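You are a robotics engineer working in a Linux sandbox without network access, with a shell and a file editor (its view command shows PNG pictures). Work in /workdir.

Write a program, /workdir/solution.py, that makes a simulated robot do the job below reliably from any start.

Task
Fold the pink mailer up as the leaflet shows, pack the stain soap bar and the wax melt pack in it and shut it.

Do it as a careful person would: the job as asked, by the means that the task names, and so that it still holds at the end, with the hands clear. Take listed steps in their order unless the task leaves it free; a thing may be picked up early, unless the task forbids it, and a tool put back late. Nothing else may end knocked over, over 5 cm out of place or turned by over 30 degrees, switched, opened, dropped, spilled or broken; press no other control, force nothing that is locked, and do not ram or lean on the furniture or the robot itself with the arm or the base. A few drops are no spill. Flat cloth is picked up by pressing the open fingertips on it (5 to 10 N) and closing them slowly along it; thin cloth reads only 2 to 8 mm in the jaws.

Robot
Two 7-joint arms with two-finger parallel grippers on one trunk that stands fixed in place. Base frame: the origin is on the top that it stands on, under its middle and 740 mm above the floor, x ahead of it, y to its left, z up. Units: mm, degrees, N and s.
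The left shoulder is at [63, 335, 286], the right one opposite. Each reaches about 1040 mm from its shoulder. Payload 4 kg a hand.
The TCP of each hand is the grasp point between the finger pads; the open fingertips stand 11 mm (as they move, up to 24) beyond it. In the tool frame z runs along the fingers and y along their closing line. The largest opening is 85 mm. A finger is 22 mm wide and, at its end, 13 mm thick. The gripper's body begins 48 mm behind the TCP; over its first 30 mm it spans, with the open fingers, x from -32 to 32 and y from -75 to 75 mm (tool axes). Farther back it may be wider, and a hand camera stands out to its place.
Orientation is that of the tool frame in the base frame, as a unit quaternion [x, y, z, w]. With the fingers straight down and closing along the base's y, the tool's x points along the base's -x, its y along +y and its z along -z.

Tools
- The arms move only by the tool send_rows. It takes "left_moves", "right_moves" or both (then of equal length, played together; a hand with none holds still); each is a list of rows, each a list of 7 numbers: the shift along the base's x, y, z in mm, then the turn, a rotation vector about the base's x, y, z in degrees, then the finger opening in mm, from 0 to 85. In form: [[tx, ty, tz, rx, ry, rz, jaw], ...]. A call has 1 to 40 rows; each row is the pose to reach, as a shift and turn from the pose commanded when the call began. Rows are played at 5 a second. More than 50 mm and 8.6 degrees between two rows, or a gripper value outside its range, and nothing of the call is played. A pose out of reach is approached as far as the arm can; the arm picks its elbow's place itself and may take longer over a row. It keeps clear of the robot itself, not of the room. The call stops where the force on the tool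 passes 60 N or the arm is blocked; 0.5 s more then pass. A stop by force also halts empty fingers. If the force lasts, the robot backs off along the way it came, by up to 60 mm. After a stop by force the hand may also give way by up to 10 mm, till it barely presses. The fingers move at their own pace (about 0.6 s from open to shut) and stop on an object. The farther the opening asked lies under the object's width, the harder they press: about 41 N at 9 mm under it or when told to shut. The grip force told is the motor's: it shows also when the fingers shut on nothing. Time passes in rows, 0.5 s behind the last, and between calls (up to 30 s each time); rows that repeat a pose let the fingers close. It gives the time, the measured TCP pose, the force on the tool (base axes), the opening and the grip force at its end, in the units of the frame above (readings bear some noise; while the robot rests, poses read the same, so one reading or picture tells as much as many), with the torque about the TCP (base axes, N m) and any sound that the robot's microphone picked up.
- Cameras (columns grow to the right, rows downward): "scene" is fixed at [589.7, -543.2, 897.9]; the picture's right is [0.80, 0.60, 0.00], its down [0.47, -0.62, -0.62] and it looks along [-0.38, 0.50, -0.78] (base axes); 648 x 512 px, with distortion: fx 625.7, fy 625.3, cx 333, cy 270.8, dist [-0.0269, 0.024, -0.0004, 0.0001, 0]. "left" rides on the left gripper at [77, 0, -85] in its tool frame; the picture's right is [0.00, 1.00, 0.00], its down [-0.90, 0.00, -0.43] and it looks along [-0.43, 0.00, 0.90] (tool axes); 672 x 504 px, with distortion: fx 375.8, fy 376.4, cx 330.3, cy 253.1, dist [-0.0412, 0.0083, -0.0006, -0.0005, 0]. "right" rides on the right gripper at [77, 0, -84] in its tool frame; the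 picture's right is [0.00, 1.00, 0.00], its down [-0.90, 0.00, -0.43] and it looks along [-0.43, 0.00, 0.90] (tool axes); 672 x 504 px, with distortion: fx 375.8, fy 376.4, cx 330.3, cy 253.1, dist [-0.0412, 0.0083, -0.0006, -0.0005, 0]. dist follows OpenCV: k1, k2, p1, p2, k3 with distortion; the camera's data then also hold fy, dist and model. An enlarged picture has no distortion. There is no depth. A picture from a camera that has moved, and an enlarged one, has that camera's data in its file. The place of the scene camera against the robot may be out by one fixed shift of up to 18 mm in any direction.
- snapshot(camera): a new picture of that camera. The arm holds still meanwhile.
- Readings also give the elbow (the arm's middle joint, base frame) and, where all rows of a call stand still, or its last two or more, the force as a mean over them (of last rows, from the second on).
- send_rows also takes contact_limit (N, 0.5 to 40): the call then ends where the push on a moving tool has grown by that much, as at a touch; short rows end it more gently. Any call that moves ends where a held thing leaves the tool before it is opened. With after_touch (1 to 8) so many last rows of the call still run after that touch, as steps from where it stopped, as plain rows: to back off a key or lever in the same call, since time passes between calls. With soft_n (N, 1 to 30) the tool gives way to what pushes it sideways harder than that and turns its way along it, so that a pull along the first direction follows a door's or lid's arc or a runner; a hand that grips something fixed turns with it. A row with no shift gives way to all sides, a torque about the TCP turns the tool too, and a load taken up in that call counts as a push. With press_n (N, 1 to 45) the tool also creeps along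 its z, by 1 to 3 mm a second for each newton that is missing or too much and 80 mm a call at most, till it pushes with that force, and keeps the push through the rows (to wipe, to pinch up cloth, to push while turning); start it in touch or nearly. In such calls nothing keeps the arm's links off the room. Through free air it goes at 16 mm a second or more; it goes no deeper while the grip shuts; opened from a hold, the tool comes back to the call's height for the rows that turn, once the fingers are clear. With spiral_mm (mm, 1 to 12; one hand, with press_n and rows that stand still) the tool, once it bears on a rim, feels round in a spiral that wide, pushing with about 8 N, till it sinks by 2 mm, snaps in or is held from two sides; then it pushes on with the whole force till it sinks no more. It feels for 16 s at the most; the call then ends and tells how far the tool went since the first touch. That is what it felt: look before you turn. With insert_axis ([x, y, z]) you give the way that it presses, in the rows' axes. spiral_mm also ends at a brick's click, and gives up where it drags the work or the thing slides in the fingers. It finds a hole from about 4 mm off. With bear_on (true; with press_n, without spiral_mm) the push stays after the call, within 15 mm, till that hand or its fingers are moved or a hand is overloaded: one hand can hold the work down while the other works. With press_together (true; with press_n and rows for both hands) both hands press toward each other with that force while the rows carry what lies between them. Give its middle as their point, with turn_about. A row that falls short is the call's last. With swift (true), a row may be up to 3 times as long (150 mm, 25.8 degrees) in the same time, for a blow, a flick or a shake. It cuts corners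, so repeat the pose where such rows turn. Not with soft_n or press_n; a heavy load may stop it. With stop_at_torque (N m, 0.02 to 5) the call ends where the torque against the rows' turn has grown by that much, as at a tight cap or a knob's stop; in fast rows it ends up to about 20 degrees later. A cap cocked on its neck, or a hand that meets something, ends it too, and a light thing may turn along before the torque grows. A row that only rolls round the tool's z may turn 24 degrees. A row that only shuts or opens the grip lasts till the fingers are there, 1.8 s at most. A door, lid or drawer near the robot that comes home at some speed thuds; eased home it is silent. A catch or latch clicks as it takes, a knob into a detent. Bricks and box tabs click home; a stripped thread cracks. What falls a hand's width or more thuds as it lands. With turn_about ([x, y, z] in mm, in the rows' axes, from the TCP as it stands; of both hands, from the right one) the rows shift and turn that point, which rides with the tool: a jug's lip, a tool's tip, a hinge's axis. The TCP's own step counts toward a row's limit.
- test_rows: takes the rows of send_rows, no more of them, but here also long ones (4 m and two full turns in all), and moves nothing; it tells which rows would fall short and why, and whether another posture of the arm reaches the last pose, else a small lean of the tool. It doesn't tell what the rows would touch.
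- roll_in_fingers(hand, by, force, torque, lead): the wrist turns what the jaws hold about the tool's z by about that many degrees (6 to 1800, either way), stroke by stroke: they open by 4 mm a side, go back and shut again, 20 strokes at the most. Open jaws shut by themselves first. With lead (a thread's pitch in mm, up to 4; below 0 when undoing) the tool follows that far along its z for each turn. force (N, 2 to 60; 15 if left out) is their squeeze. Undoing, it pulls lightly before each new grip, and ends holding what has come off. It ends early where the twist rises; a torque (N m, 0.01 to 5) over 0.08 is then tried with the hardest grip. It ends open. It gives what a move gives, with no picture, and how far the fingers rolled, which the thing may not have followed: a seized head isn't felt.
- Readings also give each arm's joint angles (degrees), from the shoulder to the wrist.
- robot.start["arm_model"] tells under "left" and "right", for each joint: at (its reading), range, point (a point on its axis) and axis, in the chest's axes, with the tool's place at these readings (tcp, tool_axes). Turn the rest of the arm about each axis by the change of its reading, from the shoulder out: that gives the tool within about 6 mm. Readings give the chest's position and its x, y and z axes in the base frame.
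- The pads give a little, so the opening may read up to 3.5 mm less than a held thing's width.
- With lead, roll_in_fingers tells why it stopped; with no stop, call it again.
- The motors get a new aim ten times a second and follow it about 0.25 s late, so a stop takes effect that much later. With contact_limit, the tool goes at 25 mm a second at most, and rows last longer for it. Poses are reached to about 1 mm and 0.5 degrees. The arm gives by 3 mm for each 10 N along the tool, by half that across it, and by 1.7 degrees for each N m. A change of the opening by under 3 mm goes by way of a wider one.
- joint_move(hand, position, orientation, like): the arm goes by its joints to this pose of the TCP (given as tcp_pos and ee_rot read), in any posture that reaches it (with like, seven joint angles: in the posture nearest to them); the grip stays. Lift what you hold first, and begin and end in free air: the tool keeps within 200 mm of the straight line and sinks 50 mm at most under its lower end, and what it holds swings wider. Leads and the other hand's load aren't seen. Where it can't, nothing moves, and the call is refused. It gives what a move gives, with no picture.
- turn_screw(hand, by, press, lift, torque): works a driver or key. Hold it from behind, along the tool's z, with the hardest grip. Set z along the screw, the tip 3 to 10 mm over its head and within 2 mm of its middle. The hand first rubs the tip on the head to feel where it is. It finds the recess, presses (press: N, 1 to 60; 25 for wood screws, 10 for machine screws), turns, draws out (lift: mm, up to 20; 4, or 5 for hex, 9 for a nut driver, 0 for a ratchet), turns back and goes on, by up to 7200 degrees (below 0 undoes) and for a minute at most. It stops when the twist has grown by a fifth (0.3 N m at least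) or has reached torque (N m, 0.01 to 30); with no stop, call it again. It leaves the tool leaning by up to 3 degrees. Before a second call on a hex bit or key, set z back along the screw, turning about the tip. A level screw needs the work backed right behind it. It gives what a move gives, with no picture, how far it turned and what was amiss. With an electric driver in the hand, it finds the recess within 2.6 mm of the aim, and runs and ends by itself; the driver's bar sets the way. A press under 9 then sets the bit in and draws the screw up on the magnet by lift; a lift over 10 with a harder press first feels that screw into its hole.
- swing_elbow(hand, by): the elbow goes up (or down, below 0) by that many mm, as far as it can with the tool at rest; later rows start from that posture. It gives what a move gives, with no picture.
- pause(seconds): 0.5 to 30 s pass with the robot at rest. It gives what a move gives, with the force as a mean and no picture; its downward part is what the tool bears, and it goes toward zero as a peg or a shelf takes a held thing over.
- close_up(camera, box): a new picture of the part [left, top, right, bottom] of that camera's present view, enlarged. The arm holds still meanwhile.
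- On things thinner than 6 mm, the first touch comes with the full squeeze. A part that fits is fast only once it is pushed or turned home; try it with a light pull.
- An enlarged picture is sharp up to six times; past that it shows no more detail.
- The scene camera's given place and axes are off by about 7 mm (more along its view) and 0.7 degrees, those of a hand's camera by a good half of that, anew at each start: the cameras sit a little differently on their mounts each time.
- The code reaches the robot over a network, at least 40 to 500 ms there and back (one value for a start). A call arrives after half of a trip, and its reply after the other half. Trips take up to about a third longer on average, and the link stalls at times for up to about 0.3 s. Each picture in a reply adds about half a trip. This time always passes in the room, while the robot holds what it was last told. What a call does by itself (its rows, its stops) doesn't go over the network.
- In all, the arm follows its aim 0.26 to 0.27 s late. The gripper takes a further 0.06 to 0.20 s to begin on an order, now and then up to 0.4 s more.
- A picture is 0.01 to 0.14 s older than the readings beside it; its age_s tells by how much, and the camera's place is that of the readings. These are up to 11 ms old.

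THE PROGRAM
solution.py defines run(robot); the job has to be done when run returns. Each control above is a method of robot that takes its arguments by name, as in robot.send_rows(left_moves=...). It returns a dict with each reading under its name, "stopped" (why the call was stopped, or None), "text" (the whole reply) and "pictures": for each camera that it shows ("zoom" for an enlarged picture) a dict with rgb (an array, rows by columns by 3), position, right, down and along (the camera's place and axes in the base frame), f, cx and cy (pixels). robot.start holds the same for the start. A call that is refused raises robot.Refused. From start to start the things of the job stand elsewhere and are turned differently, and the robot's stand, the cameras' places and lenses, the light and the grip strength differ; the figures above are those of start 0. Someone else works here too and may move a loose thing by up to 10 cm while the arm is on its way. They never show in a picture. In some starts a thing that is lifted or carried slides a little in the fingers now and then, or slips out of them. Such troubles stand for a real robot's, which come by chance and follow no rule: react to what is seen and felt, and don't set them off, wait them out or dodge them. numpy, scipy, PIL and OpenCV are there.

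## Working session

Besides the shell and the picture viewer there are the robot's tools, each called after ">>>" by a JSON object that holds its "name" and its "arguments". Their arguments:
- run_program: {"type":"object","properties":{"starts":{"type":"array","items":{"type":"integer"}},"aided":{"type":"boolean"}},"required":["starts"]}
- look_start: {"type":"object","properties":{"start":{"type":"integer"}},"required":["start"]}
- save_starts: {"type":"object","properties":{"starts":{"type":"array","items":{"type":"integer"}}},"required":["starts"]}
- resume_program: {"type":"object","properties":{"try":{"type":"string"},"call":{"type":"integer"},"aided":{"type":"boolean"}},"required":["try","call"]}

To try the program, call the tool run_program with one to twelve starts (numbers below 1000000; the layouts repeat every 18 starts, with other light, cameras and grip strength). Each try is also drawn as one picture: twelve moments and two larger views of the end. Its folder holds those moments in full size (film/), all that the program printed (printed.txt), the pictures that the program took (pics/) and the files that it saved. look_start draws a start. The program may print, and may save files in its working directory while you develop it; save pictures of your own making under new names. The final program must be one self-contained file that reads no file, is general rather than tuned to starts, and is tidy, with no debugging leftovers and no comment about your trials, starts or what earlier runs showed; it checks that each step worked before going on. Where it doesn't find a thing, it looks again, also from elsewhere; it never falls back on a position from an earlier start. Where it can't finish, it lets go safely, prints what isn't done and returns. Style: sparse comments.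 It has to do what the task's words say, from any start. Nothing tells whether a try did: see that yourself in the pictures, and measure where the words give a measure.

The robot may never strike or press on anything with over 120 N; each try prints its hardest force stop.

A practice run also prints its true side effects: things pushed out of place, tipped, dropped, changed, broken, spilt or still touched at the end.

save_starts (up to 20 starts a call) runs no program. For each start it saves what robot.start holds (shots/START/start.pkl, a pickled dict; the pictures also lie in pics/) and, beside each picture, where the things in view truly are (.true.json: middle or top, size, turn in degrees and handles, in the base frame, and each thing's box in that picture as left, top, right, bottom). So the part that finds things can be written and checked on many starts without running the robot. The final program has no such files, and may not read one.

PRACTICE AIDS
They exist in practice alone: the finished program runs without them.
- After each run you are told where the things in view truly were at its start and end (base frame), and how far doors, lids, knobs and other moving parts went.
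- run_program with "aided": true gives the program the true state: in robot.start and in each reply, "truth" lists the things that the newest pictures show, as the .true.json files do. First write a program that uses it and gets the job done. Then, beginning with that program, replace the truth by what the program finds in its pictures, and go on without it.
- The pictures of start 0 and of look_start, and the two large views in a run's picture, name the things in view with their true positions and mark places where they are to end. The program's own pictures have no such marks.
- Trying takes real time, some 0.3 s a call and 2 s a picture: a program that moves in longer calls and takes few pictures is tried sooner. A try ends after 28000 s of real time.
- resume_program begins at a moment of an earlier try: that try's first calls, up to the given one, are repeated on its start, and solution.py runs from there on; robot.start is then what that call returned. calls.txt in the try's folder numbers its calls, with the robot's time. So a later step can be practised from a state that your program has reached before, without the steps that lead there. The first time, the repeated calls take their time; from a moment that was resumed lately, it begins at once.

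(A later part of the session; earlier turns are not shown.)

```bash
cd /workdir && cat src/d_fold.py && cat src/x_aided.py && cat src/w_dbg.py
```

```text
# ---------------------------------------------------------------- folding

LID_HINGE = np.array([0, 60, 63.5])
FLAP_HINGE = LID_HINGE + 115 * UP
LOOKOUT = tip(190, -25, 120, -90, (8, -10))
STRIP_HOLD = tip(182, 0, 3, -90, (8, -6))
FLOOR_HOLD = tip(45, -2, 3, -90, (12, -8))
BACK_HOLD = tip(55, 95, 3, 100, (12, 22))


def table_poses(rows):
    return [tip(u, v, z, heading, lean) for u, v, z, heading, *lean in rows]


def bend_up(hand, at, length, past, height, pushes):
    """Lifts a flat flap by its edge and bends it past upright. at(d, z) puts the finger's face d out from its crease."""
    def arc(*steps):
        return [at((length - overlap * share) * cos(a), (length - overlap * share) * sin(a)) for a, share in steps]

    outward = at(1, 0)[0] - at(0, 0)[0]
    for wanted in pushes:
        hand.travel(raised(at(length + 9, 0), 14), height)
        hand.move(at(length + 9, -3), at(length - 6, -3), step=6, rest=2)
        give, push = (hand.pose[0] - hand.aim[0]) @ outward, hand.force @ outward
        require(push > 2.5 and give < 14, "the finger did not meet the edge of the card")
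        length += give - 6
        overlap = np.clip(wanted * give / push, 4, 17)
        hand.move(at(length - 0.7 * overlap, -3), *arc((0, 0.7), (3, 0.75), (8, 0.88), (14, 1), (22, 1)), step=6, rest=1)
        if hand.force @ outward > 2.5:
            break
        height = 30
    else:
        raise Failed("the finger slid off the edge of the card")
    hand.move(*arc((32, 0.95), (44, 0.8), (56, 0.55)), step=14)
    hand.move(at(length - 10, length), at(length + 6, length), at(length + 6, 2))
    stroke = ((length - 8, 2), (length - 14, 10), (38, 24), (28, 34), (18, 31), (4, 28), (-past, 26))
    hand.move(*[at(d, z) for d, z in stroke], step=10, rest=1)
    hand.move(at(47, 40), at(47, 90))


def pinch_wall(hand, at, height):
    """Shuts the fingers on a half raised wall so that it comes upright. at(d, z, jaw) puts them d out from its crease."""
    hand.travel(at(14, 12, 70), height)
    hand.move(*[at(jaw / 5, 6 + jaw / 12, jaw) for jaw in (58, 46, 34, 22, 12, 6, 0)], rest=2)
    require(hand.pinches(), "a raised wall was not caught")


def front_edge(u, heading):
    return lambda d, z: tip(u, -59 - d, z, heading, shift=(0, 11))


def front_pinch(heading):
    return lambda d, z, jaw: tip(30, -59 - d, z + 4, heading, jaw=jaw)


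def tilt_floor(hand):
    """Creases the back wall: the other hand pins it while the floor is swung up by the pinched front wall."""
    grip = hand.aim
    crease = np.array([0, -59, 1.5])

    def at(a):
        r = np.interp(a, [80, 93], [118, 113])
        pose = swung(grip, crease, [-np.interp(a, [95, 150], [0, 32]), 0, 0])
        return pose[0] + [0, 118 - r * cos(a), r * sin(a)], *pose[1:]

    hand.other.bear(BACK_HOLD, 22, 120)
    hand.move(*map(at, [*range(8, 81, 8), 87, 93]))
    hand.other.lift(40)
    hand.other.travel(tip(270, 70, 150, -120, (5, -8)), 60)
    hand.move(*map(at, [*range(100, 141, 5), 133, 126, 118, 110, 102, 94, 86, *range(78, 0, -8), 0]))


def overbend_back(hand, angle):
    """Pushes the standing lid forward and the back wall far over, so that it rests upright."""
    def at(u, v, z, lean=0):
        return tip(u, v, z, -90, (0, lean))

    edge = 59 + 234 * cos(angle), 234 * sin(angle)
    hand.travel(at(65, edge[0] + 30, edge[1] + 25), 270)
    hand.move(at(65, edge[0] + 30, edge[1] - 22))
    hand.move(*[at(a, 70 + 234 * cos(b), 234 * sin(b) - 28) for a, b in np.linspace((65, angle), (40, 92), 5)],
              at(20, -15, 180, 18), at(20, -15, 110, 20), step=15)
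    hand.move(at(20, 12, 45, 20), step=15)
    hand.move(at(20, 16, 31, 20), step=8, rest=1)
    hand.move(at(20, 12, 45, 20), at(20, -15, 110, 20), at(20, 0, 180, 18), at(20, 70, 200, 10), at(40, 100, 225), at(40, 100, 260))


def overbend_front(hand):
    at = front_edge(-20, -90)
    hand.travel(at(60, 20), 280)
    hand.move(at(48, 22), at(29, 38), at(3, 46), *[at(50 * cos(a), 3 + 50 * sin(a)) for a in (105, 120, 135, 150, 160)], step=12, rest=1)
    hand.move(*[at(50 * cos(a), 3 + 50 * sin(a)) for a in (135, 110, 85)], at(16, 90))


def fold_ears(hand):
    hand.travel(tip(200, -20, 90, 0, (30, -24)), 90)
    hand.move(*table_poses([(185, 60, 50, 0, 34, -24), (168, 95, 16, 0, 35, -24), (148, 92, 16, 0, 35, -24)]))
    hand.move(*table_poses([(148, 52, 15, -15, 30, -22), (130, 33, 15, -65, 27, -22), (109, 20, 15, -90, 24, -21),
                            (89, 17, 14, -90, 10, -21), (76, 20, 13, -90, 2, -22)]), step=12, rest=1)
    hand.move(tip(66, -8, 14, -90, (2, -16)), step=7)
    hand.move(*table_poses([(66, -12, 85, -90, 2, -16), (150, -100, 85, -90, 10, -24), (142, -92, 14, -90, 12, -26)]))
    hand.move(*table_poses([(140, -60, 14, -90, 20, -24), (130, -36, 14, -90, 25, -17), (110, -20, 14, -95, 24, -10),
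                            (90, -17, 13, -115, 14, -4), (75, -22, 13, -130, 5, 4)]), step=12, rest=1)
    hand.move(tip(68, 6, 14, -110, (4, -12)), step=7)
    hand.move(*table_poses([(68, -8, 85, -90, 4, -16), (150, -30, 90, -90, 10, -10)]))


def flatten_ears(hand):
    """Presses both ears against their walls, so that they rest square."""
    sweep = ((146, 25), (108, 25), (85, 22), (68, 26), (56, 35), (52, 44.5))
    hand.travel(tip(146, 25, 32, -90, (8, -24)), 100)
    for way, lean in ((1, -24), (-1, 0)):
        path = [tip(u, way * v, 32, -90, (8, lean)) for u, v in sweep]
        hand.move(*path, step=10, rest=1)
        hand.move(*path[-2::-1], step=16)
    hand.move(tip(170, -20, 90))


def clamp_walls(hand):
    """Presses on both ears and draws them together, which holds the front and the back wall upright."""
    def at(z, jaw, v=0):
        return tip(105, v, z, 0, (10, 0), jaw)

    hand.travel(at(95, 85, -20), 95)
    hand.move(at(84, 85))
    hand.move(at(72, 85), *[at(z, jaw) for z, jaw in zip(np.linspace(69, 53, 9), range(80, 35, -5))], step=5, rest=1)


def side_arc(radius, rise, angles):
    return [tip(98 + radius * cos(a), 0, rise + radius * sin(a)) for a in angles]


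def crease_side(hand):
    """Breaks the three creases of a side one by one; it ends half raised in the fingers."""
    bend_up(hand, lambda d, z: tip(168 + d, 0, z, 0, (0, -3), shift=(-11, 0)), 60, 6, 100, (13, 16))
    pinch_wall(hand, lambda d, z, jaw: tip(168 + d, 0, z, jaw=jaw), 80)
    hand.move(*side_arc(70, 6, (10, 20, 30, 45, 60, 75, 90)), step=10)
    hand.grip(10)
    hand.move(tip(98, 0, 65, jaw=10), step=5)
    hand.grip(0)
    hand.move(*side_arc(63.5, 2, (80, 70, 60, 45, 30, 20, 10, 4)), step=8)
    hand.move(tip(160, 0, 6, lean=(-14, 0)), tip(158, 0, 6, lean=(-28, 0)), step=3, rest=2)
    hand.move(tip(162, 0, 6, lean=(-14, 0)), tip(162, 0, 7), step=5)
    require(hand.pinches(), "a side slid out of the fingers")
    hand.move(*side_arc(64, 2, (12, 20, 35, 48, 56)), step=8)


def free_side(hand):
    hand.move(*side_arc(66, 3, (68, 80, 90)), step=8)
    hand.move(tip(98, 0, 70, jaw=25), rest=1)
    hand.move(tip(104, 0, 100, jaw=35), tip(110, 0, 145, jaw=35), tip(215, 0, 135, -90, (20, -5), 55))


def roll_side(hand):
    """Rolls a creased side over the ears between the open fingers and draws its tabs into their slots."""
    def outer_finger(u, z, jaw, lean=0):
        return tip(u, 0, z, -90, (lean, -lean / 4), jaw, (jaw / 2, 0))

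    hand.move(outer_finger(240, 120, 55, 20), outer_finger(235, 44, 55, 35))
    hand.move(*[outer_finger(u, z, 55, 35) for u, z in ((170, 42), (137, 42), (124, 49), (111, 54), (101, 55))], step=12)
    hand.move(*[outer_finger(100.5, *row) for row in ((55, 50, 20), (55, 48, 10), (52, 46), (42, 42), (30, 37), (20, 35), (17, 33))], step=6)
    hand.move(tip(88, 0, 17, jaw=24), tip(91, 0, 17, jaw=12), tip(94, 0, 17), step=2, rest=3)
    hand.arms.heard = ""
    for z, jaw in ((7, 0), (2, 0), (2, 5)):
        if "click" not in hand.arms.heard and (jaw or hand.force[2] < 34):
            hand.move(opened(tip(94, 0, z), jaw), step=3, rest=2)
    hand.move(tip(94, 0, 8, jaw=26), rest=1)
    hand.move(tip(94, 0, 85, jaw=26))
    return "click" in hand.arms.heard


def wall_top(v, z=70):
    return tip(95, v, z, -90, (6, -25))


def seat_side(hand):
    hand.bear(wall_top(0, 68), 32, 85)


def wing_grip(wing, jaw=0, back=0):
    pose = tip(122, 60, 141 + back, 0, (15, 0))
    return opened(swung(swung(pose, np.array([87.5, 60, 0]), [0, 0, -wing]), LID_HINGE, [4, 0, 0]), jaw)


def fold_wing(hand):
    hand.travel(wing_grip(0, 50, 35), 200)
    hand.move(wing_grip(0, 50))
    hand.grip(0)
    require(hand.pinches(), "a wing of the lid was not caught")
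    hand.move(*map(wing_grip, range(8, 105, 8)), rest=1)
    hand.move(*map(wing_grip, range(96, 63, -8)))
    hand.grip(24)
    hand.move(wing_grip(64, 24, 45))


def flap_grip(lid, flap, jaw=0, back=0):
    pose = tip(45, 60, 208 + back, 0, (15, 0))
    return opened(swung(swung(pose, FLAP_HINGE, [flap, 0, 0]), LID_HINGE, [lid, 0, 0]), jaw)


def fold_flap(hand):
    hand.travel(flap_grip(4, 0, 70, 45), 250)
    hand.move(flap_grip(4, 0, 70))
    hand.grip(0)
    require(hand.pinches(), "the tuck flap was not caught")
    hand.move(*[flap_grip(4 - 29 * t, 95 * t) for t in np.linspace(0, 1, 10)[1:]], rest=1)
    hand.move(*[flap_grip(-25 + 52 * t, 95 - 48 * t) for t in np.linspace(0, 1, 7)[1:]], rest=1)
    hand.grip(30)
    hand.move(flap_grip(22, 44, 30, 45))
    hand.travel(tip(220, 0, 200, -125, (30, -8)), 200)


def corner_hold(lid, u, along, back=0):
    """Open fingers across the crease between lid and wing."""
    return swung(tip(u, 56 + back, 63.5 + along, -125, (40, 0), 50), LID_HINGE, [lid, 0, 0])


def ridge_hold(lid, flap, back=0):
    """Open fingers across the crease between lid and tuck flap."""
    half, reach = 90 - flap / 2, 42 - (flap - 56) * 0.177
    jaw, depth = 2 * (reach * sin(half) + 1.5 * cos(half)), reach * cos(half) - 1.5 * sin(half) + 1
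    pose = tip(12 + back * 0.4, 60, 179.5 - depth + back, 0, (22, 0), jaw)
    return swung(swung(pose, FLAP_HINGE, [-half, 0, 0]), LID_HINGE, [lid, 0, 0])


def together(hands, poses, **options):
    trouble = hands[0].arms.go({hand.name: [hand.world(p) for p in poses] for hand in hands}, **options)
    require(not trouble, f"the hands were stopped ({trouble})")


def tuck_wings(hands):
    """Both hands press the wings in and tip the lid till the wings are between the side walls."""
    hands[0].arms.travel({hand.name: hand.world(corner_hold(12, 170, 90, 15)) for hand in hands}, 140)
    together(hands, [corner_hold(12, 115, 86, 16)])
    together(hands, [corner_hold(11, 92, 86, 8), corner_hold(11, 72, 85, 2)]
             + [corner_hold(lid, 71, 87 - lid / 10) for lid in (16, 22, 28, 34, 39, 44, 49, 54)] + [corner_hold(54, 86, 80)], step=8)


def tuck_flap(hand):
    """This hand curls the flap in behind the front wall; the other backs the box up and then presses the lid down."""
    def on_lid(v, z):
        return tip(58, v, z, 90, (10, 5))

    def behind(u, v, z):
        return tip(u, v, z, 90, (0, 8), 85)

    other = hand.other
    hand.move(corner_hold(54, 100, 82, 22), corner_hold(54, 140, 86, 50))
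    hand.travel(ridge_hold(50, 56, 35), 200)
    hand.move(ridge_hold(50, 56), step=8)
    other.move(corner_hold(54, 100, 82, 22), corner_hold(54, 160, 86, 60))
    other.travel(tip(200, 0, 170, 110, jaw=85), 170)
    other.move(tip(110, 85, 130, 100, (0, 5), 85), behind(40, 85, 110), behind(22, 85, 46), behind(20, 73, 44))
    for angles in ((62, 70, 78, 86), (94, 102, 110, 118)):
        hand.move(*[ridge_hold(50, flap) for flap in angles], rest=2)
    hand.move(*[ridge_hold(lid, 118) for lid in (52, 55, 58, 61, 64, 66)], rest=1)
    other.move(behind(22, 80, 105), on_lid(50, 112), on_lid(10, 112), rest=1)
    other.move(on_lid(10, 90), step=6)
    hand.move(opened(ridge_hold(66, 118, 10), 45), opened(ridge_hold(66, 118, 70), 45), tip(200, -60, 150, 0, (10, -10)))
    other.move(on_lid(6, 75), on_lid(5, 60), step=4, rest=2)
    other.lift(60)
class Mailer:
    frame = None
    folds = {}


def leeway(hand, pose):
    w = wrist(hand, pose); d = np.linalg.norm(w); q5, q6, q7 = posture(hand, pose)[4:]
    c, r = hand_balls(pose)
    posts = min((np.hypot(*(c[:, :2] - p).T) - r - k).min() for p, k in (((0, 0), 25), (SHOULDER[hand][:2], 50)))
    line = SHOULDER[hand][:2] + np.linspace(0, 1, 12)[:, None] * w[:2]
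    return min(d - NEAREST, FARTHEST - d, 2 * (172 - abs(q7)), 3 * (116 - abs(q6)), posts, np.hypot(*line.T).min() - 85)


def gap(a, b):
    (c1, r1), (c2, r2) = hand_balls(a), hand_balls(b)
    return (np.linalg.norm(c1[:, None] - c2, axis=-1) - r1[:, None] - r2).min()


class Job:
    def __init__(self, robot):
        self.arms, self.mailer = Dbg(robot), Mailer()
        self.left, self.right = self.hands = [Hand(name, self.arms, self.mailer) for name in HANDS]
        self.left.other, self.right.other = self.right, self.left

    def look(self, name, hand=None, at=LOOKOUT, height=100):
        if hand: hand.travel(at, height); self.untwist(hand) and hand.travel(at, height)
        g = self.arms
        pics = {c: g.snap(c) for c in (["left", "right", "scene"] if DATA else ["scene"])}
        pickle.dump({"pics": pics, "truth": g.truth, "poses": {h: g.pose(h) for h in HANDS}, "q": {h: g.state[h + "_joint angles"] for h in HANDS}, "elbow": {h: g.state[h + "_elbow"] for h in HANDS}}, open(f"look_{g.calls:03d}_{name}.pkl", "wb"))
        self.mailer.frame = g.status(name)
        self.mailer.folds = {**self.mailer.folds, **g.angles()}

    def untwist(self, hand):
        n = self.arms.calls; q = self.arms.state[hand.name + "_joint angles"]; self.arms.untwist(hand.name)
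        if self.arms.calls > n: self.arms.say("UNTWIST", hand.name, q, self.arms.state[hand.name + "_joint angles"]); return True

    def carry(self, hand, goal):
        F, grip = self.mailer.frame, hand.aim
        dyaw = wrap(goal.yaw - F.yaw)
        n = int(np.ceil(max(abs(dyaw) / 5, np.linalg.norm(goal.origin - F.origin) / 15, 1)))
        path = [Frame(*(F.origin + (goal.origin - F.origin) * t)[:2], F.yaw + dyaw * t).place(grip, hand.side) for t in np.linspace(0, 1, n + 1)[1:]]
        self.arms.go({hand.name: path}, step=40)
        self.mailer.frame = goal

    def front(self):
        self.look("start")
        F, plans = self.mailer.frame, []
        for hand, u, heading, hu, hh, lean in product(self.hands, (30, 60), (-90,), (0, 30, 60), (0, 45, 90), ((10, 8), (18, 5), (10, 14))):
            hold, at = tip(hu, 25, 3, hh, lean), front_edge(u, heading)
            poses = [hand.world(at(*p)) for p in ((70, 0), (-16, 26))]
            score = min(leeway(hand.other.name, hand.other.world(hold)), gap(poses[1], hand.other.world(hold)), *[leeway(hand.name, p) for p in poses])
            plans.append((min(score, 20) - (u + hu) / 10 - lean[1] / 2, score, hand, hold, at, (u, hu, hh, lean)))
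        _, score, hand, hold, at, info = max(plans, key=lambda p: p[0])
        self.arms.say("plan", hand.name, score, info)
        self.arms.travel({h.name: h.world(tip(200, 0, 200, -90)) if leeway(h.name, h.world(tip(200, 0, 200, -90))) > 0 else tip(330, 250 * h.side, 200, 0) for h in self.hands}, 300)
        for h in self.hands: self.untwist(h)
        self.look("flat")
        hand.other.bear(hold, 35, 150, (0, -8))
        bend_up(hand, at, 62, 16, 150, (16, 19))
        hand.other.lift(60)
        self.look("front")
        hand = self.left if F.origin[1] < 130 else self.right
        self.arms.travel({hand.other.name: tip(330, 260 * hand.other.side, 150, 0, (0, 8 * hand.other.side))}, 150)
        pinch_wall(hand, front_pinch(180), 100)
        self.look("pinched")
        self.lead = hand

    def back(self):
        hand = self.lead
        self.carry(hand, Frame(370, 52 * hand.side, 90))
        self.look("p1")
        tilt_floor(hand)
        self.carry(hand, WORK)
        self.look("work", hand.other)
        hand.other.bear(STRIP_HOLD, 38, 120)
        hand.grip(85)
        hand.move(raised(hand.aim, 70))
        self.look("released", hand)
        overbend_back(hand, self.mailer.folds.get("B", 58))
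        overbend_front(hand)
        self.look("overbent", hand)

    def ears(self):
        hand = self.lead
        fold_ears(hand)
        hand.bear(STRIP_HOLD, 38)
        hand.other.lift()
        self.look("ears1", hand.other)
        fold_ears(hand.other)
        self.look("ears2", hand.other)

    def side1(self):
        hand = self.lead
        hand.other.bear(FLOOR_HOLD, 35, pull=(-6, 0))
        hand.lift()
        self.look("held1", hand)
        crease_side(hand)
        hand.other.lift(90)
        self.look("creased1")
        clamp_walls(hand.other)
        self.look("clamped")
        free_side(hand)
        require(roll_side(hand) or roll_side(hand), "no click")
        self.look("rolled1")
        seat_side(hand)
        hand.other.lift(50)
        self.look("seated1", hand.other)

    def side2(self):
        hand = self.lead.other
        flatten_ears(hand)
        hand.other.lift(30)
        hand.other.bear(tip(40, 5, 3, -90, (2, -22)), 35, 85, (-6, 0))
        self.look("held2", hand)
        crease_side(hand)
        free_side(hand)
        hand.other.lift(30)
        self.look("creased2")
        hand.other.bear(wall_top(0, 68), 25, 85)
        require(roll_side(hand) or roll_side(hand), "no click")
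        self.look("rolled2")
        seat_side(hand)
        for h in self.hands: h.lift(60)
        self.arms.travel({h.name: h.world(LOOKOUT) for h in self.hands}, 100)
        self.look("tray")

    def pack(self):
        g = self.arms
        for name in ("stain soap bar", "wax melt pack"):
            for _ in range(3):
                try: self.pack1(name); break
                except Failed as e:
                    g.say("RETRY", e); g.go({h: [opened(raised(g.aim[h], 60), 78)] for h in HANDS}); self.look("slipped")

    def pack1(self, name):
            g = self.arms
            t = g.thing(name); plans = []
            for hand, way, lean in product(self.hands, (0, 180), range(10, 36, 5)):
                pose = Frame(*t["centre"][:2], t["yaw"] + way).place(tip(0, 0, 9, 0, (lean, 0), 50))
                plans.append((min(leeway(hand.name, opened(pose, 78)), 30) - abs(lean - 20) / 3 + 30 * (hand.side * t["centre"][1] > 0), hand, pose, lean))
            score, hand, pose, lean = max(plans, key=lambda p: p[0]); g.say("grasp", name, hand.name, score, lean)
            lean = min(lean, 25)
            beside = tip(250, -30, 100, -90, (0, -lean), 50)
            hand.travel(opened(beside, 78), 110)
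            g.travel({hand.name: opened(raised(pose, 40), 78)}, 90)
            self.look("over")
            g.go({hand.name: [opened(pose, 78)]}, step=15)
            hand.grip(0)
            hand.move(raised(hand.aim, 40), carrying=True)
            hand.travel(opened(beside, 0), 70, carrying=True)
            u = 30 * (1 if name[0] == "s" else -1) * hand.side
            at = lambda z: opened(tip(u, 2, z, -90, (0, -lean), 50), 0)
            hand.move(at(105), at(30), carrying=True)
            hand.move(at(14), step=6)
            hand.grip(58)
            hand.move(raised(hand.aim, 100), beside)
            self.look("packed", hand)
            t = g.thing(name)
            if t: g.say(name, self.mailer.frame.local(t["centre"]).round(), t["yaw"], t["tilt"])

    def lid(self):
        hold = tip(95, -35, 68, -90, (8, -30))
        self.right.bear(hold, 25)
        self.look("wing1")
        fold_wing(self.left)
        self.left.move(tip(190, -40, 200, -90, (6, -10)))
        self.right.lift(50)
        self.look("wing1done")
        self.left.bear(hold, 25)
        self.right.move(tip(200, -40, 180, -90, (6, -10)))
        self.look("wing2")
        fold_wing(self.right)
        fold_flap(self.right)
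        self.left.lift(50)
        self.left.move(tip(190, -50, 120, -90, (8, -20)))
        self.look("flap")

    def shut(self):
        tuck_wings(self.hands)
        self.look("wingsin")
        tuck_flap(self.right)
        self.arms.travel({h.name: h.world(tip(200, -20, 160, -90, (10, -10))) for h in self.hands}, 160)
        self.arms.call("pause", seconds=5)
        self.look("shut")


WORK = Frame(295, 0, 90)
DATA = True
STAGES = "front back ears side1 side2 pack lid shut"


def run(robot):
    job = Job(robot); job.lead = job.left
    try:
        for stage in STAGES.split():
            job.arms.say("######", stage, job.arms.calls)
            if job.mailer.frame is None and stage != "front": job.look("resume")
            getattr(job, stage)()
    except Failed as e:
        job.arms.say("FAILED", e); print("FAILED", stage, e); job.look("failed")
    except Exception:
        import traceback; job.arms.say(traceback.format_exc()); print("CRASH", traceback.format_exc()[-200:])
import pickle
from PIL import Image


def project(pic, P):
    d = np.asarray(P, float) - pic["position"]
    z = d @ pic["along"]; x = d @ pic["right"] / z; y = d @ pic["down"] / z
    k = pic.get("dist")
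    if k is not None:
        r2 = x * x + y * y; g = 1 + k[0] * r2 + k[1] * r2 * r2 + k[4] * r2 ** 3
        x, y = x * g + 2 * k[2] * x * y + k[3] * (r2 + 2 * x * x), y * g + k[2] * (r2 + 2 * y * y) + 2 * k[3] * x * y
    return np.stack([pic["f"] * x + pic["cx"], pic.get("fy", pic["f"]) * y + pic["cy"]], -1)


SHORT = {"front wall": "F", "back wall": "B", "left front ear": "lfe", "right front ear": "rfe", "left back ear": "lbe", "right back ear": "rbe",
         "left outer wall": "lo", "right outer wall": "ro", "left wall top": "lt", "right wall top": "rt", "left inner wall": "li", "right inner wall": "ri",
         "left lid wing": "lw", "right lid wing": "rw", "lid": "L", "tuck flap": "T"}


class Dbg(Arms):
    def __init__(s, robot):
        s.log = open("log.txt", "w"); s.calls = 0; s.truth = robot.start.get("truth"); s.scene = robot.start["pictures"].get("scene") if "pictures" in robot.start else None
        s.last = {}; s.F = None
        super().__init__(robot)
    def say(s, *a):
        print(*a, file=s.log); s.log.flush()
    def call(s, name, **kw):
        r = super().call(name, **kw)
        if name != "test_rows": s.calls += 1
        if "truth" in r: s.truth = r["truth"]
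        s.reply = r
        for l in r.get('text','').split('\n'):
            if re.search('heard', l): s.say('   SOUND', s.calls, l)
        return r
    def go(s, paths, **kw):
        t = super().go(paths, **kw); r = s.state
        F = s.frame() if s.truth else Frame(0, 0, 0)
        for h, p in paths.items():
            pos, R, _ = s.pose(h); tp = F.local(pos + R[:, 2] * tip_depth(s.pose(h)[2]))
            s.say(f"#{s.calls} t{r['clock']:.0f} {h[0]} tip{tp.round().astype(int).tolist()} e{((pos - p[-1][0]) @ F.axes).round(1).tolist()} F{(s.force(h) @ F.axes).round(1).tolist()} w{r[h+'_grip_width']} q{[round(a) for a in r[h+'_joint angles']]}".replace(", ", ","), s.changes())
        extra = [l[:170] for l in r["text"].split("\n") if not l.startswith(("left_", "right_", "clock", "chest", "stops so far", "heard")) and "joints allow" not in l and l.strip()]
        if extra: s.say("   ", extra)
        return t
    def angles(s):
        return {SHORT.get(t["name"][12:], t["name"][12:]): t["now"] for t in s.truth or [] if "now" in t}
    def changes(s):
        a = s.angles(); c = {k: v for k, v in a.items() if abs(v - s.last.get(k, 0)) > 1.5}; s.last.update(c)
        return " ".join(f"{k}={v:.0f}" for k, v in c.items())
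    def thing(s, name):
        return next((t for t in s.truth if t["name"] == name), None)
    def frame(s):
        t = {x["name"].replace("pink mailer ", ""): x for x in s.truth}
        if "pink mailer" not in t: return s.F or Frame(0, 0, 0)
        known = {"front wall": (0, -59), "back wall": (0, 59), "left outer wall": (-98, 0), "right outer wall": (98, 0)}
        c, yaw = np.array([*t["pink mailer"]["centre"][:2], 0.0]), t["pink mailer"]["yaw"]
        ax = [bearing(t[n]["axis"]) + d for n, d in (("back wall", 0), ("front wall", 180), ("left outer wall", -90), ("right outer wall", 90)) if n in t]
        if ax: yaw = yaw + 0.5 * np.mean(wrap(np.array(ax) - yaw))
        cs = [c] + [np.array([*t[n]["pivot"][:2], 0]) - rotz(yaw) @ np.array([*k, 0]) for n, k in known.items() if n in t]
        s.F = Frame(*np.mean(cs, 0)[:2], yaw)
        return s.F
    def snap(s, cam, name=None, box=None):
        r = s.call("snapshot", camera=cam) if box is None else s.call("close_up", camera=cam, box=[int(b) for b in box])
        pic = r["pictures"][cam if box is None else "zoom"]
        if cam == "scene" and box is None: s.scene = pic
        if name:
            pickle.dump({"pic": pic, "truth": r.get("truth"), "r": {k: v for k, v in s.state.items() if k != "pictures"}}, open(name + ".pkl", "wb"))
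            Image.fromarray(pic["rgb"]).save(name + ".png")
        return pic
    def show(s, name=None, cam="scene", half=280):
        if cam == "scene" and name:
            if s.scene is None or not s.thing("pink mailer"): s.snap("scene")
            c = s.frame().origin
            q = project(s.scene, c + [0, 0, 80]); k = s.scene["f"] / np.linalg.norm(s.scene["position"] - c) * half
            s.snap("scene", name, [max(0, q[0] - k), max(0, q[1] - k * .79), min(647, q[0] + k), min(511, q[1] + k * .79)])
        elif name: s.snap(cam, name)
        return s.status(name)
    def st(s):
        if s.truth: s.snap('scene'); return s.status()
    def status(s, name=""):
        F = s.frame()
        s.say("  ==", name, f"#{s.calls}", " ".join(f"{k}={v:.0f}" for k, v in sorted(s.angles().items()) if abs(v) > 2.5), F.origin[:2].round(1).tolist(), round(F.yaw, 1), "tilt", (s.thing("pink mailer") or {}).get("tilt"))
        return F
```

```bash
cd /workdir && cat dev/vis.py && cat /tmp/t.py; cat src/y_exp.py; cat dev/fake.py
```

```text
import pickle, time, sys, glob, os
for _f in ('a_core','b_see','c_plan'):
    if os.path.exists(f'/workdir/src/{_f}.py'): exec(open(f'/workdir/src/{_f}.py').read())
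def body(d): return joined(STAND, *[joined(hand_balls(d['poses'][h]), arm_balls(h, d['poses'][h], np.array(d['elbow'][h]))) for h in HANDS])
def survey(n):
    D=pickle.load(open(glob.glob(f'/workdir/runs/075_start{n}/survey.pkl')[0],'rb'))
    for d in D: d['P']=Picture(d['cam'],d['pic'],body(d))
    return D
def pairs(D):
    return [(a['P'],b['P']) for a in D for b in D if a['tag'].endswith('a') and b['tag']==a['tag'][:-1]+'b' and a['cam']==b['cam']]
def truths(D):
    return {t['name']:t for d in D for t in d['truth']}
def mont(ims,cols,name='m',w=None):
    if w: ims=[cv2.resize(i,(w,int(w*ims[0].shape[0]/ims[0].shape[1])),interpolation=cv2.INTER_AREA) for i in ims]
    while len(ims)%cols: ims=ims+[ims[0]*0]
    cv2.imwrite(f'/workdir/pics/{name}.png',np.vstack([np.hstack(ims[i:i+cols]) for i in range(0,len(ims),cols)])[...,::-1])
def topxy(P,s=4): return np.stack([(900-P[...,1])/s,(1000-P[...,0])/s],-1)
def true_frame(T):
    t={k.replace('pink mailer ',''):v for k,v in T.items()}
    known = {"front wall": (0, -59), "back wall": (0, 59), "left outer wall": (-98, 0), "right outer wall": (98, 0)}
    c, yaw = np.array([*t["pink mailer"]["centre"][:2], 0.0]), t["pink mailer"]["yaw"]
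    ax = [bearing(t[n]["axis"]) + d for n, d in (("back wall", 0), ("front wall", 180), ("left outer wall", -90), ("right outer wall", 90)) if n in t]
    if ax: yaw = yaw + 0.5 * np.mean(wrap(np.array(ax) - yaw))
    cs = [c] + [np.array([*t[n]["pivot"][:2], 0]) - rotz(yaw) @ np.array([*k, 0]) for n, k in known.items() if n in t]
    return np.array([*np.mean(cs,0)[:2],yaw])
def err(s,t): return np.r_[Frame(*t[:3]).local(vec(s[0],s[1],0))[:2],wrap(s[2]-t[2])].round(1)
def overlay(E,thing,P,reach=3):
    im=P.rgb.copy(); f=P.field(thing.colour); im[np.isnan(f)]//=2
    px=P.project(thing.outline(thing.state,P.position),E.mount(P))[0]
    for q in px: cv2.circle(im,tuple(np.int32(q)),0,(255,255,255))
    e=E.edges(thing,P,reach)
    if e:
        for k,n,o in zip(e[0],e[1],e[3]): cv2.circle(im,tuple(np.int32(px[k]*8)),14,(0,255,0) if np.isfinite(o) else (0,0,255),-1,shift=3)
    return cv2.resize(im,(672,504))
exec(open('/workdir/dev/vis.py').read())
np.set_printoptions(suppress=True,linewidth=170,precision=1)
ims=[]
for n in (25,24,19,32,21):
    D=survey(n); T=truths(D); E=Eyes(); M=Thing('mailer','pink',mailer_panels(),3); tf=true_frame(T)
    Ps=[d['P'] for d in D if not d['tag'].endswith('b')]; t=time.time()
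    E.spot(M,Ps); e0=err(M.state,tf); t1=time.time()
    q,left=E.refine(M,Ps,M.per_panel({},np.r_[20,20,5,np.zeros(16)]),True)
    print(n,e0,err(M.state,tf),round(q,2),left[:3],round(t1-t,1),round(time.time()-t1,1),E.mounts.ravel())
    for name,col,dims in (('stain soap bar','green',(85,50,19)),('wax melt pack','purple',(90,50,20))):
        G=block(name,col,*dims); E.spot(G,Ps); tt=np.r_[T[name]['centre'][:2],T[name]['yaw']]; e0=err(G.state,tt); q,left=E.refine(G,Ps,np.r_[10,10,15,0,0,0,0]); print('   ',name,e0,err(G.state,tt),round(q,2))
    ims+=[overlay(E,M,d['P']) for d in D if d['tag'] in('p31','end')]
    pickle.dump((E.mounts,M.state),open(f'/tmp/cal{n}.pkl','wb'))
mont(ims[:9],3,w=560)
def run(robot):
    g = Dbg(robot); D = []
    def shot(tag, cams):
        for c in cams:
            pic = g.snap(c)
            D.append(dict(tag=tag, cam=c, pic=pic, truth=g.truth, poses={h: g.pose(h) for h in HANDS}, elbow={h: g.state[h + "_elbow"] for h in HANDS}))
    def pair(tag):
        shot(tag + "a", HANDS)
        g.go({h: [(g.aim[h][0] + 50 * g.aim[h][1][:, 1] * (1 if wrist(h, g.aim[h]) @ g.aim[h][1][:, 1] < 0 else -1), *g.aim[h][1:])] for h in HANDS}, step=46, rest=1)
        shot(tag + "b", HANDS)
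    def travel(goals, height):
        try: g.travel(goals, height, rest=1)
        except Failed as e: g.say(e)
        for h in goals:
            n = g.calls; p = g.pose(h); q = g.state[h + "_joint angles"]; g.tidy(h)
            g.say("elbow off", h, norm(arm_balls(h, g.pose(h))[0][8] - g.state[h + "_elbow"]).round(), *((q, g.state[h + "_joint angles"], norm(p[0] - g.pose(h)[0]), g.state["clock"]) if g.calls > n else ()))
    try:
        F = g.frame(); six = F.origin[1] < -400
        goals = {}
        for h in HANDS:
            p = g.aim[h][0]; w = (p - SHOULDER[h])[:2]
            goals[h] = tip(*(SHOULDER[h][:2] + w * np.clip(norm(w), 370, 540) / norm(w)), 350, 180, jaw=85)
        travel(goals, 350); pair("p1"); shot("p1", ["scene"])
        for k, roll in enumerate((110, 0, -110)):
            spots = {"left": (340, -60) if six else (430, 330), "right": (380, -540) if six else (430, -330)}
            travel({h: tip(*spots[h], 350, bearing(vec(*spots[h], 0) - SHOULDER[h]) - SIGN[h] * roll, jaw=85) for h in HANDS}, 350)
            pair(f"p2{k}"); shot(f"p2{k}", ["scene"])
        rest = dict(g.aim); c = F.world(vec(0, 50, 0))
        for h in HANDS:
            o = HANDS[h == "left"]
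            for k, roll in enumerate((-100, 0, 100)):
                best = None
                for dx, dy in product(range(-240, 241, 30), repeat=2):
                    x, y = c[0] + dx, c[1] + dy; a = bearing(vec(x, y, 0) - SHOULDER[h]) - SIGN[h] * roll
                    pose = tip(x, y, 290, a, jaw=85); miss = norm(vec(dx - 60 * cos(a), dy - 60 * sin(a)))
                    if (best is None or miss < best[0]) and leeway(h, pose) > 15 and posture(h, pose)[1] > 8 and gap(joined(hand_balls(pose), arm_balls(h, pose)), joined(hand_balls(rest[o]), arm_balls(o, rest[o]))) > 15: best = miss, pose
                if best: travel({h: best[1]}, 290); shot(f"p3{k}", [h])
            travel({h: rest[h]}, 290)
        shot("end", ["scene"])
    except Exception:
        import traceback; g.say(traceback.format_exc()); print("CRASH", traceback.format_exc()[-300:])
    pickle.dump(D, open("survey.pkl", "wb"))
"""Dry run: a robot that follows its rows exactly. usage: fake.py START"""
import sys, os, pickle, json, glob, copy
os.makedirs('/tmp/fake', exist_ok=True); os.chdir('/tmp/fake')
for f in glob.glob('*.pkl'): os.remove(f)
exec(open('/workdir/solution.py').read())
class Fake:
    class Refused(Exception): pass
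    def __init__(s, n):
        s.start = pickle.load(open(f'/workdir/shots/{n}/start.pkl', 'rb')); T = {}
        for f in glob.glob(f'/workdir/shots/{n}/pics/*.true.json'):
            d = json.load(open(f))
            for t in (d if isinstance(d, list) else d.get('things', d)):
                if 'now' not in t: T[t['name']] = t
        s.T = T; s.start['truth'] = list(T.values()) + [{'name': 'pink mailer back  x', 'now': 0}]; s.s = dict(s.start); s.n = 0; s.worst = []
    def reply(s):
        s.s['stopped'] = None; s.s['text'] = 'heard: click'; return copy.copy(s.s)
    def send_rows(s, **kw):
        s.n += 1; P = {}
        for h in HANDS:
            rows = kw.get(h + '_moves')
            p, R = np.array(s.s[h + '_tcp_pos']), Rotation.from_quat(s.s[h + '_ee_rot']).as_matrix()
            if not rows: P[h] = [(p, R, s.s[h + '_grip_width'])] * 40; continue
            assert len(rows) <= 40
            a = np.array([[0] * 7] + rows); assert (np.linalg.norm(np.diff(a[:, :3], axis=0), axis=1) <= 50).all(); assert 0 <= a[:, 6].min() and a[:, 6].max() <= 85
            P[h] = [(p + r[:3], turn(r[3:6]) @ R, r[6]) for r in a[1:]]
            p, R, j = P[h][-1]
            s.s[h + '_tcp_pos'], s.s[h + '_ee_rot'], s.s[h + '_grip_width'] = p, Rotation.from_matrix(R).as_quat(), max(j, 3)
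            s.s[h + '_joint angles'] = posture(h, P[h][-1]); s.s[h + '_wrist_force'] = [10, 10, 0]
            m = min(leeway(h, q) for q in P[h])
            if m < 0: q = min(P[h], key=lambda q: leeway(h, q)); print('call', s.n, h, 'leeway', round(m), 'd', round(np.linalg.norm(wrist(h, q))), np.round(posture(h, q)[4:]), sys._getframe(4).f_code.co_name, sys._getframe(5).f_code.co_name)
        m = min(gap(hand_balls(a), hand_balls(b)) for a, b in zip(P['left'], P['right']))
        if m < 5: print('call', s.n, 'gap', round(m), sys._getframe(4).f_code.co_name, sys._getframe(5).f_code.co_name)
        s.s['clock'] += 0.5 + 0.2 * max(len(kw.get(h + '_moves') or []) for h in HANDS)
        return s.reply()
    def snapshot(s, camera): return s.reply()
    def joint_move(s, **k): return s.reply()
    def swing_elbow(s, **k): return s.reply()
    def pause(s, seconds): return s.reply()
if "Job" not in globals():
    class Job: carry = None
_carry = Job.carry
def carry(self, hand, goal):
    _carry(self, hand, goal); t = R.T['pink mailer']; t['centre'] = [*goal.origin]; t['yaw'] = goal.yaw
Job.carry = carry
Dbg.angles = lambda s: {'B': 66}
class Ten(np.ndarray):
    def __matmul__(s, o): return 10.0
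Hand.force = property(lambda s: np.array([0,0,10.]).view(Ten))
R = Fake(int(sys.argv[1])); run(R); print('calls', R.n, 'clock', round(R.s['clock']))
```

```bash
cd /workdir && ls runs/072_start9 runs/075_start19 | head -80; cat lg.sh; cat dev/lookm.py; du -sh runs; df -h . | tail -1
```

```text
runs/072_start9:
calls.txt
film.png
log.txt
look_003_start.pkl
look_009_flat.pkl
look_024_front.pkl
look_030_pinched.pkl
look_034_p1.pkl
look_047_work.pkl
look_057_released.pkl
look_073_overbent.pkl
look_090_ears1.pkl
look_102_ears2.pkl
look_111_held1.pkl
look_132_creased1.pkl
look_138_clamped.pkl
look_152_rolled1.pkl
look_161_seated1.pkl
look_176_held2.pkl
look_200_creased2.pkl
look_214_rolled2.pkl
look_224_tray.pkl
look_229_over.pkl
look_241_packed.pkl
look_246_over.pkl
look_258_packed.pkl
look_265_wing1.pkl
look_277_wing1done.pkl
look_285_wing2.pkl
look_305_flap.pkl
look_311_wingsin.pkl
look_330_shut.pkl
printed.txt
solution.py

runs/075_start19:
calls.txt
film
film.png
log.txt
pics
printed.txt
solution.py
survey.pkl
#!/bin/bash
# lg.sh RUNGLOB [from-pattern] [n]
cd /workdir; D=$(ls -d runs/$1* | tail -1); echo $D
sed -n "/${2:-.}/,\$p" $D/log.txt | head -${3:-60} | sed -e "${Q:-s/ q\[[^]]*\]//}" -e 's/\.[0-9]\([],]\)/\1/g' -e 's/-0\([],]\)/0\1/g' -e 's/ e\[0,0,0\]//' -e 's/ F\[0,0,0\]//' -e 's/ tip/ /' | cut -c1-${W:-150}
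import pickle, glob, sys, cv2, numpy as np
fs=sorted(glob.glob(sys.argv[1]+'/look_*.pkl'))
sel=fs[int(sys.argv[2]):int(sys.argv[3])]
rows=[]
for f in sel:
    d=pickle.load(open(f,'rb'))
    ims=[cv2.resize(d['pics'][c]['rgb'],(300,225),interpolation=cv2.INTER_AREA) for c in ('left','right','scene')]
    r=np.hstack(ims).copy(); cv2.putText(r,f.split('look_')[1][:-4],(3,16),0,0.55,(255,255,0),2); rows.append(r)
if len(rows)%2: rows.append(rows[0]*0)
h=len(rows)//2
cv2.imwrite('pics/m.png',np.hstack([np.vstack(rows[:h]),np.vstack(rows[h:])])[...,::-1])
1.8G	runs
/dev/vda        252G  3.4G   78G   5% /
```

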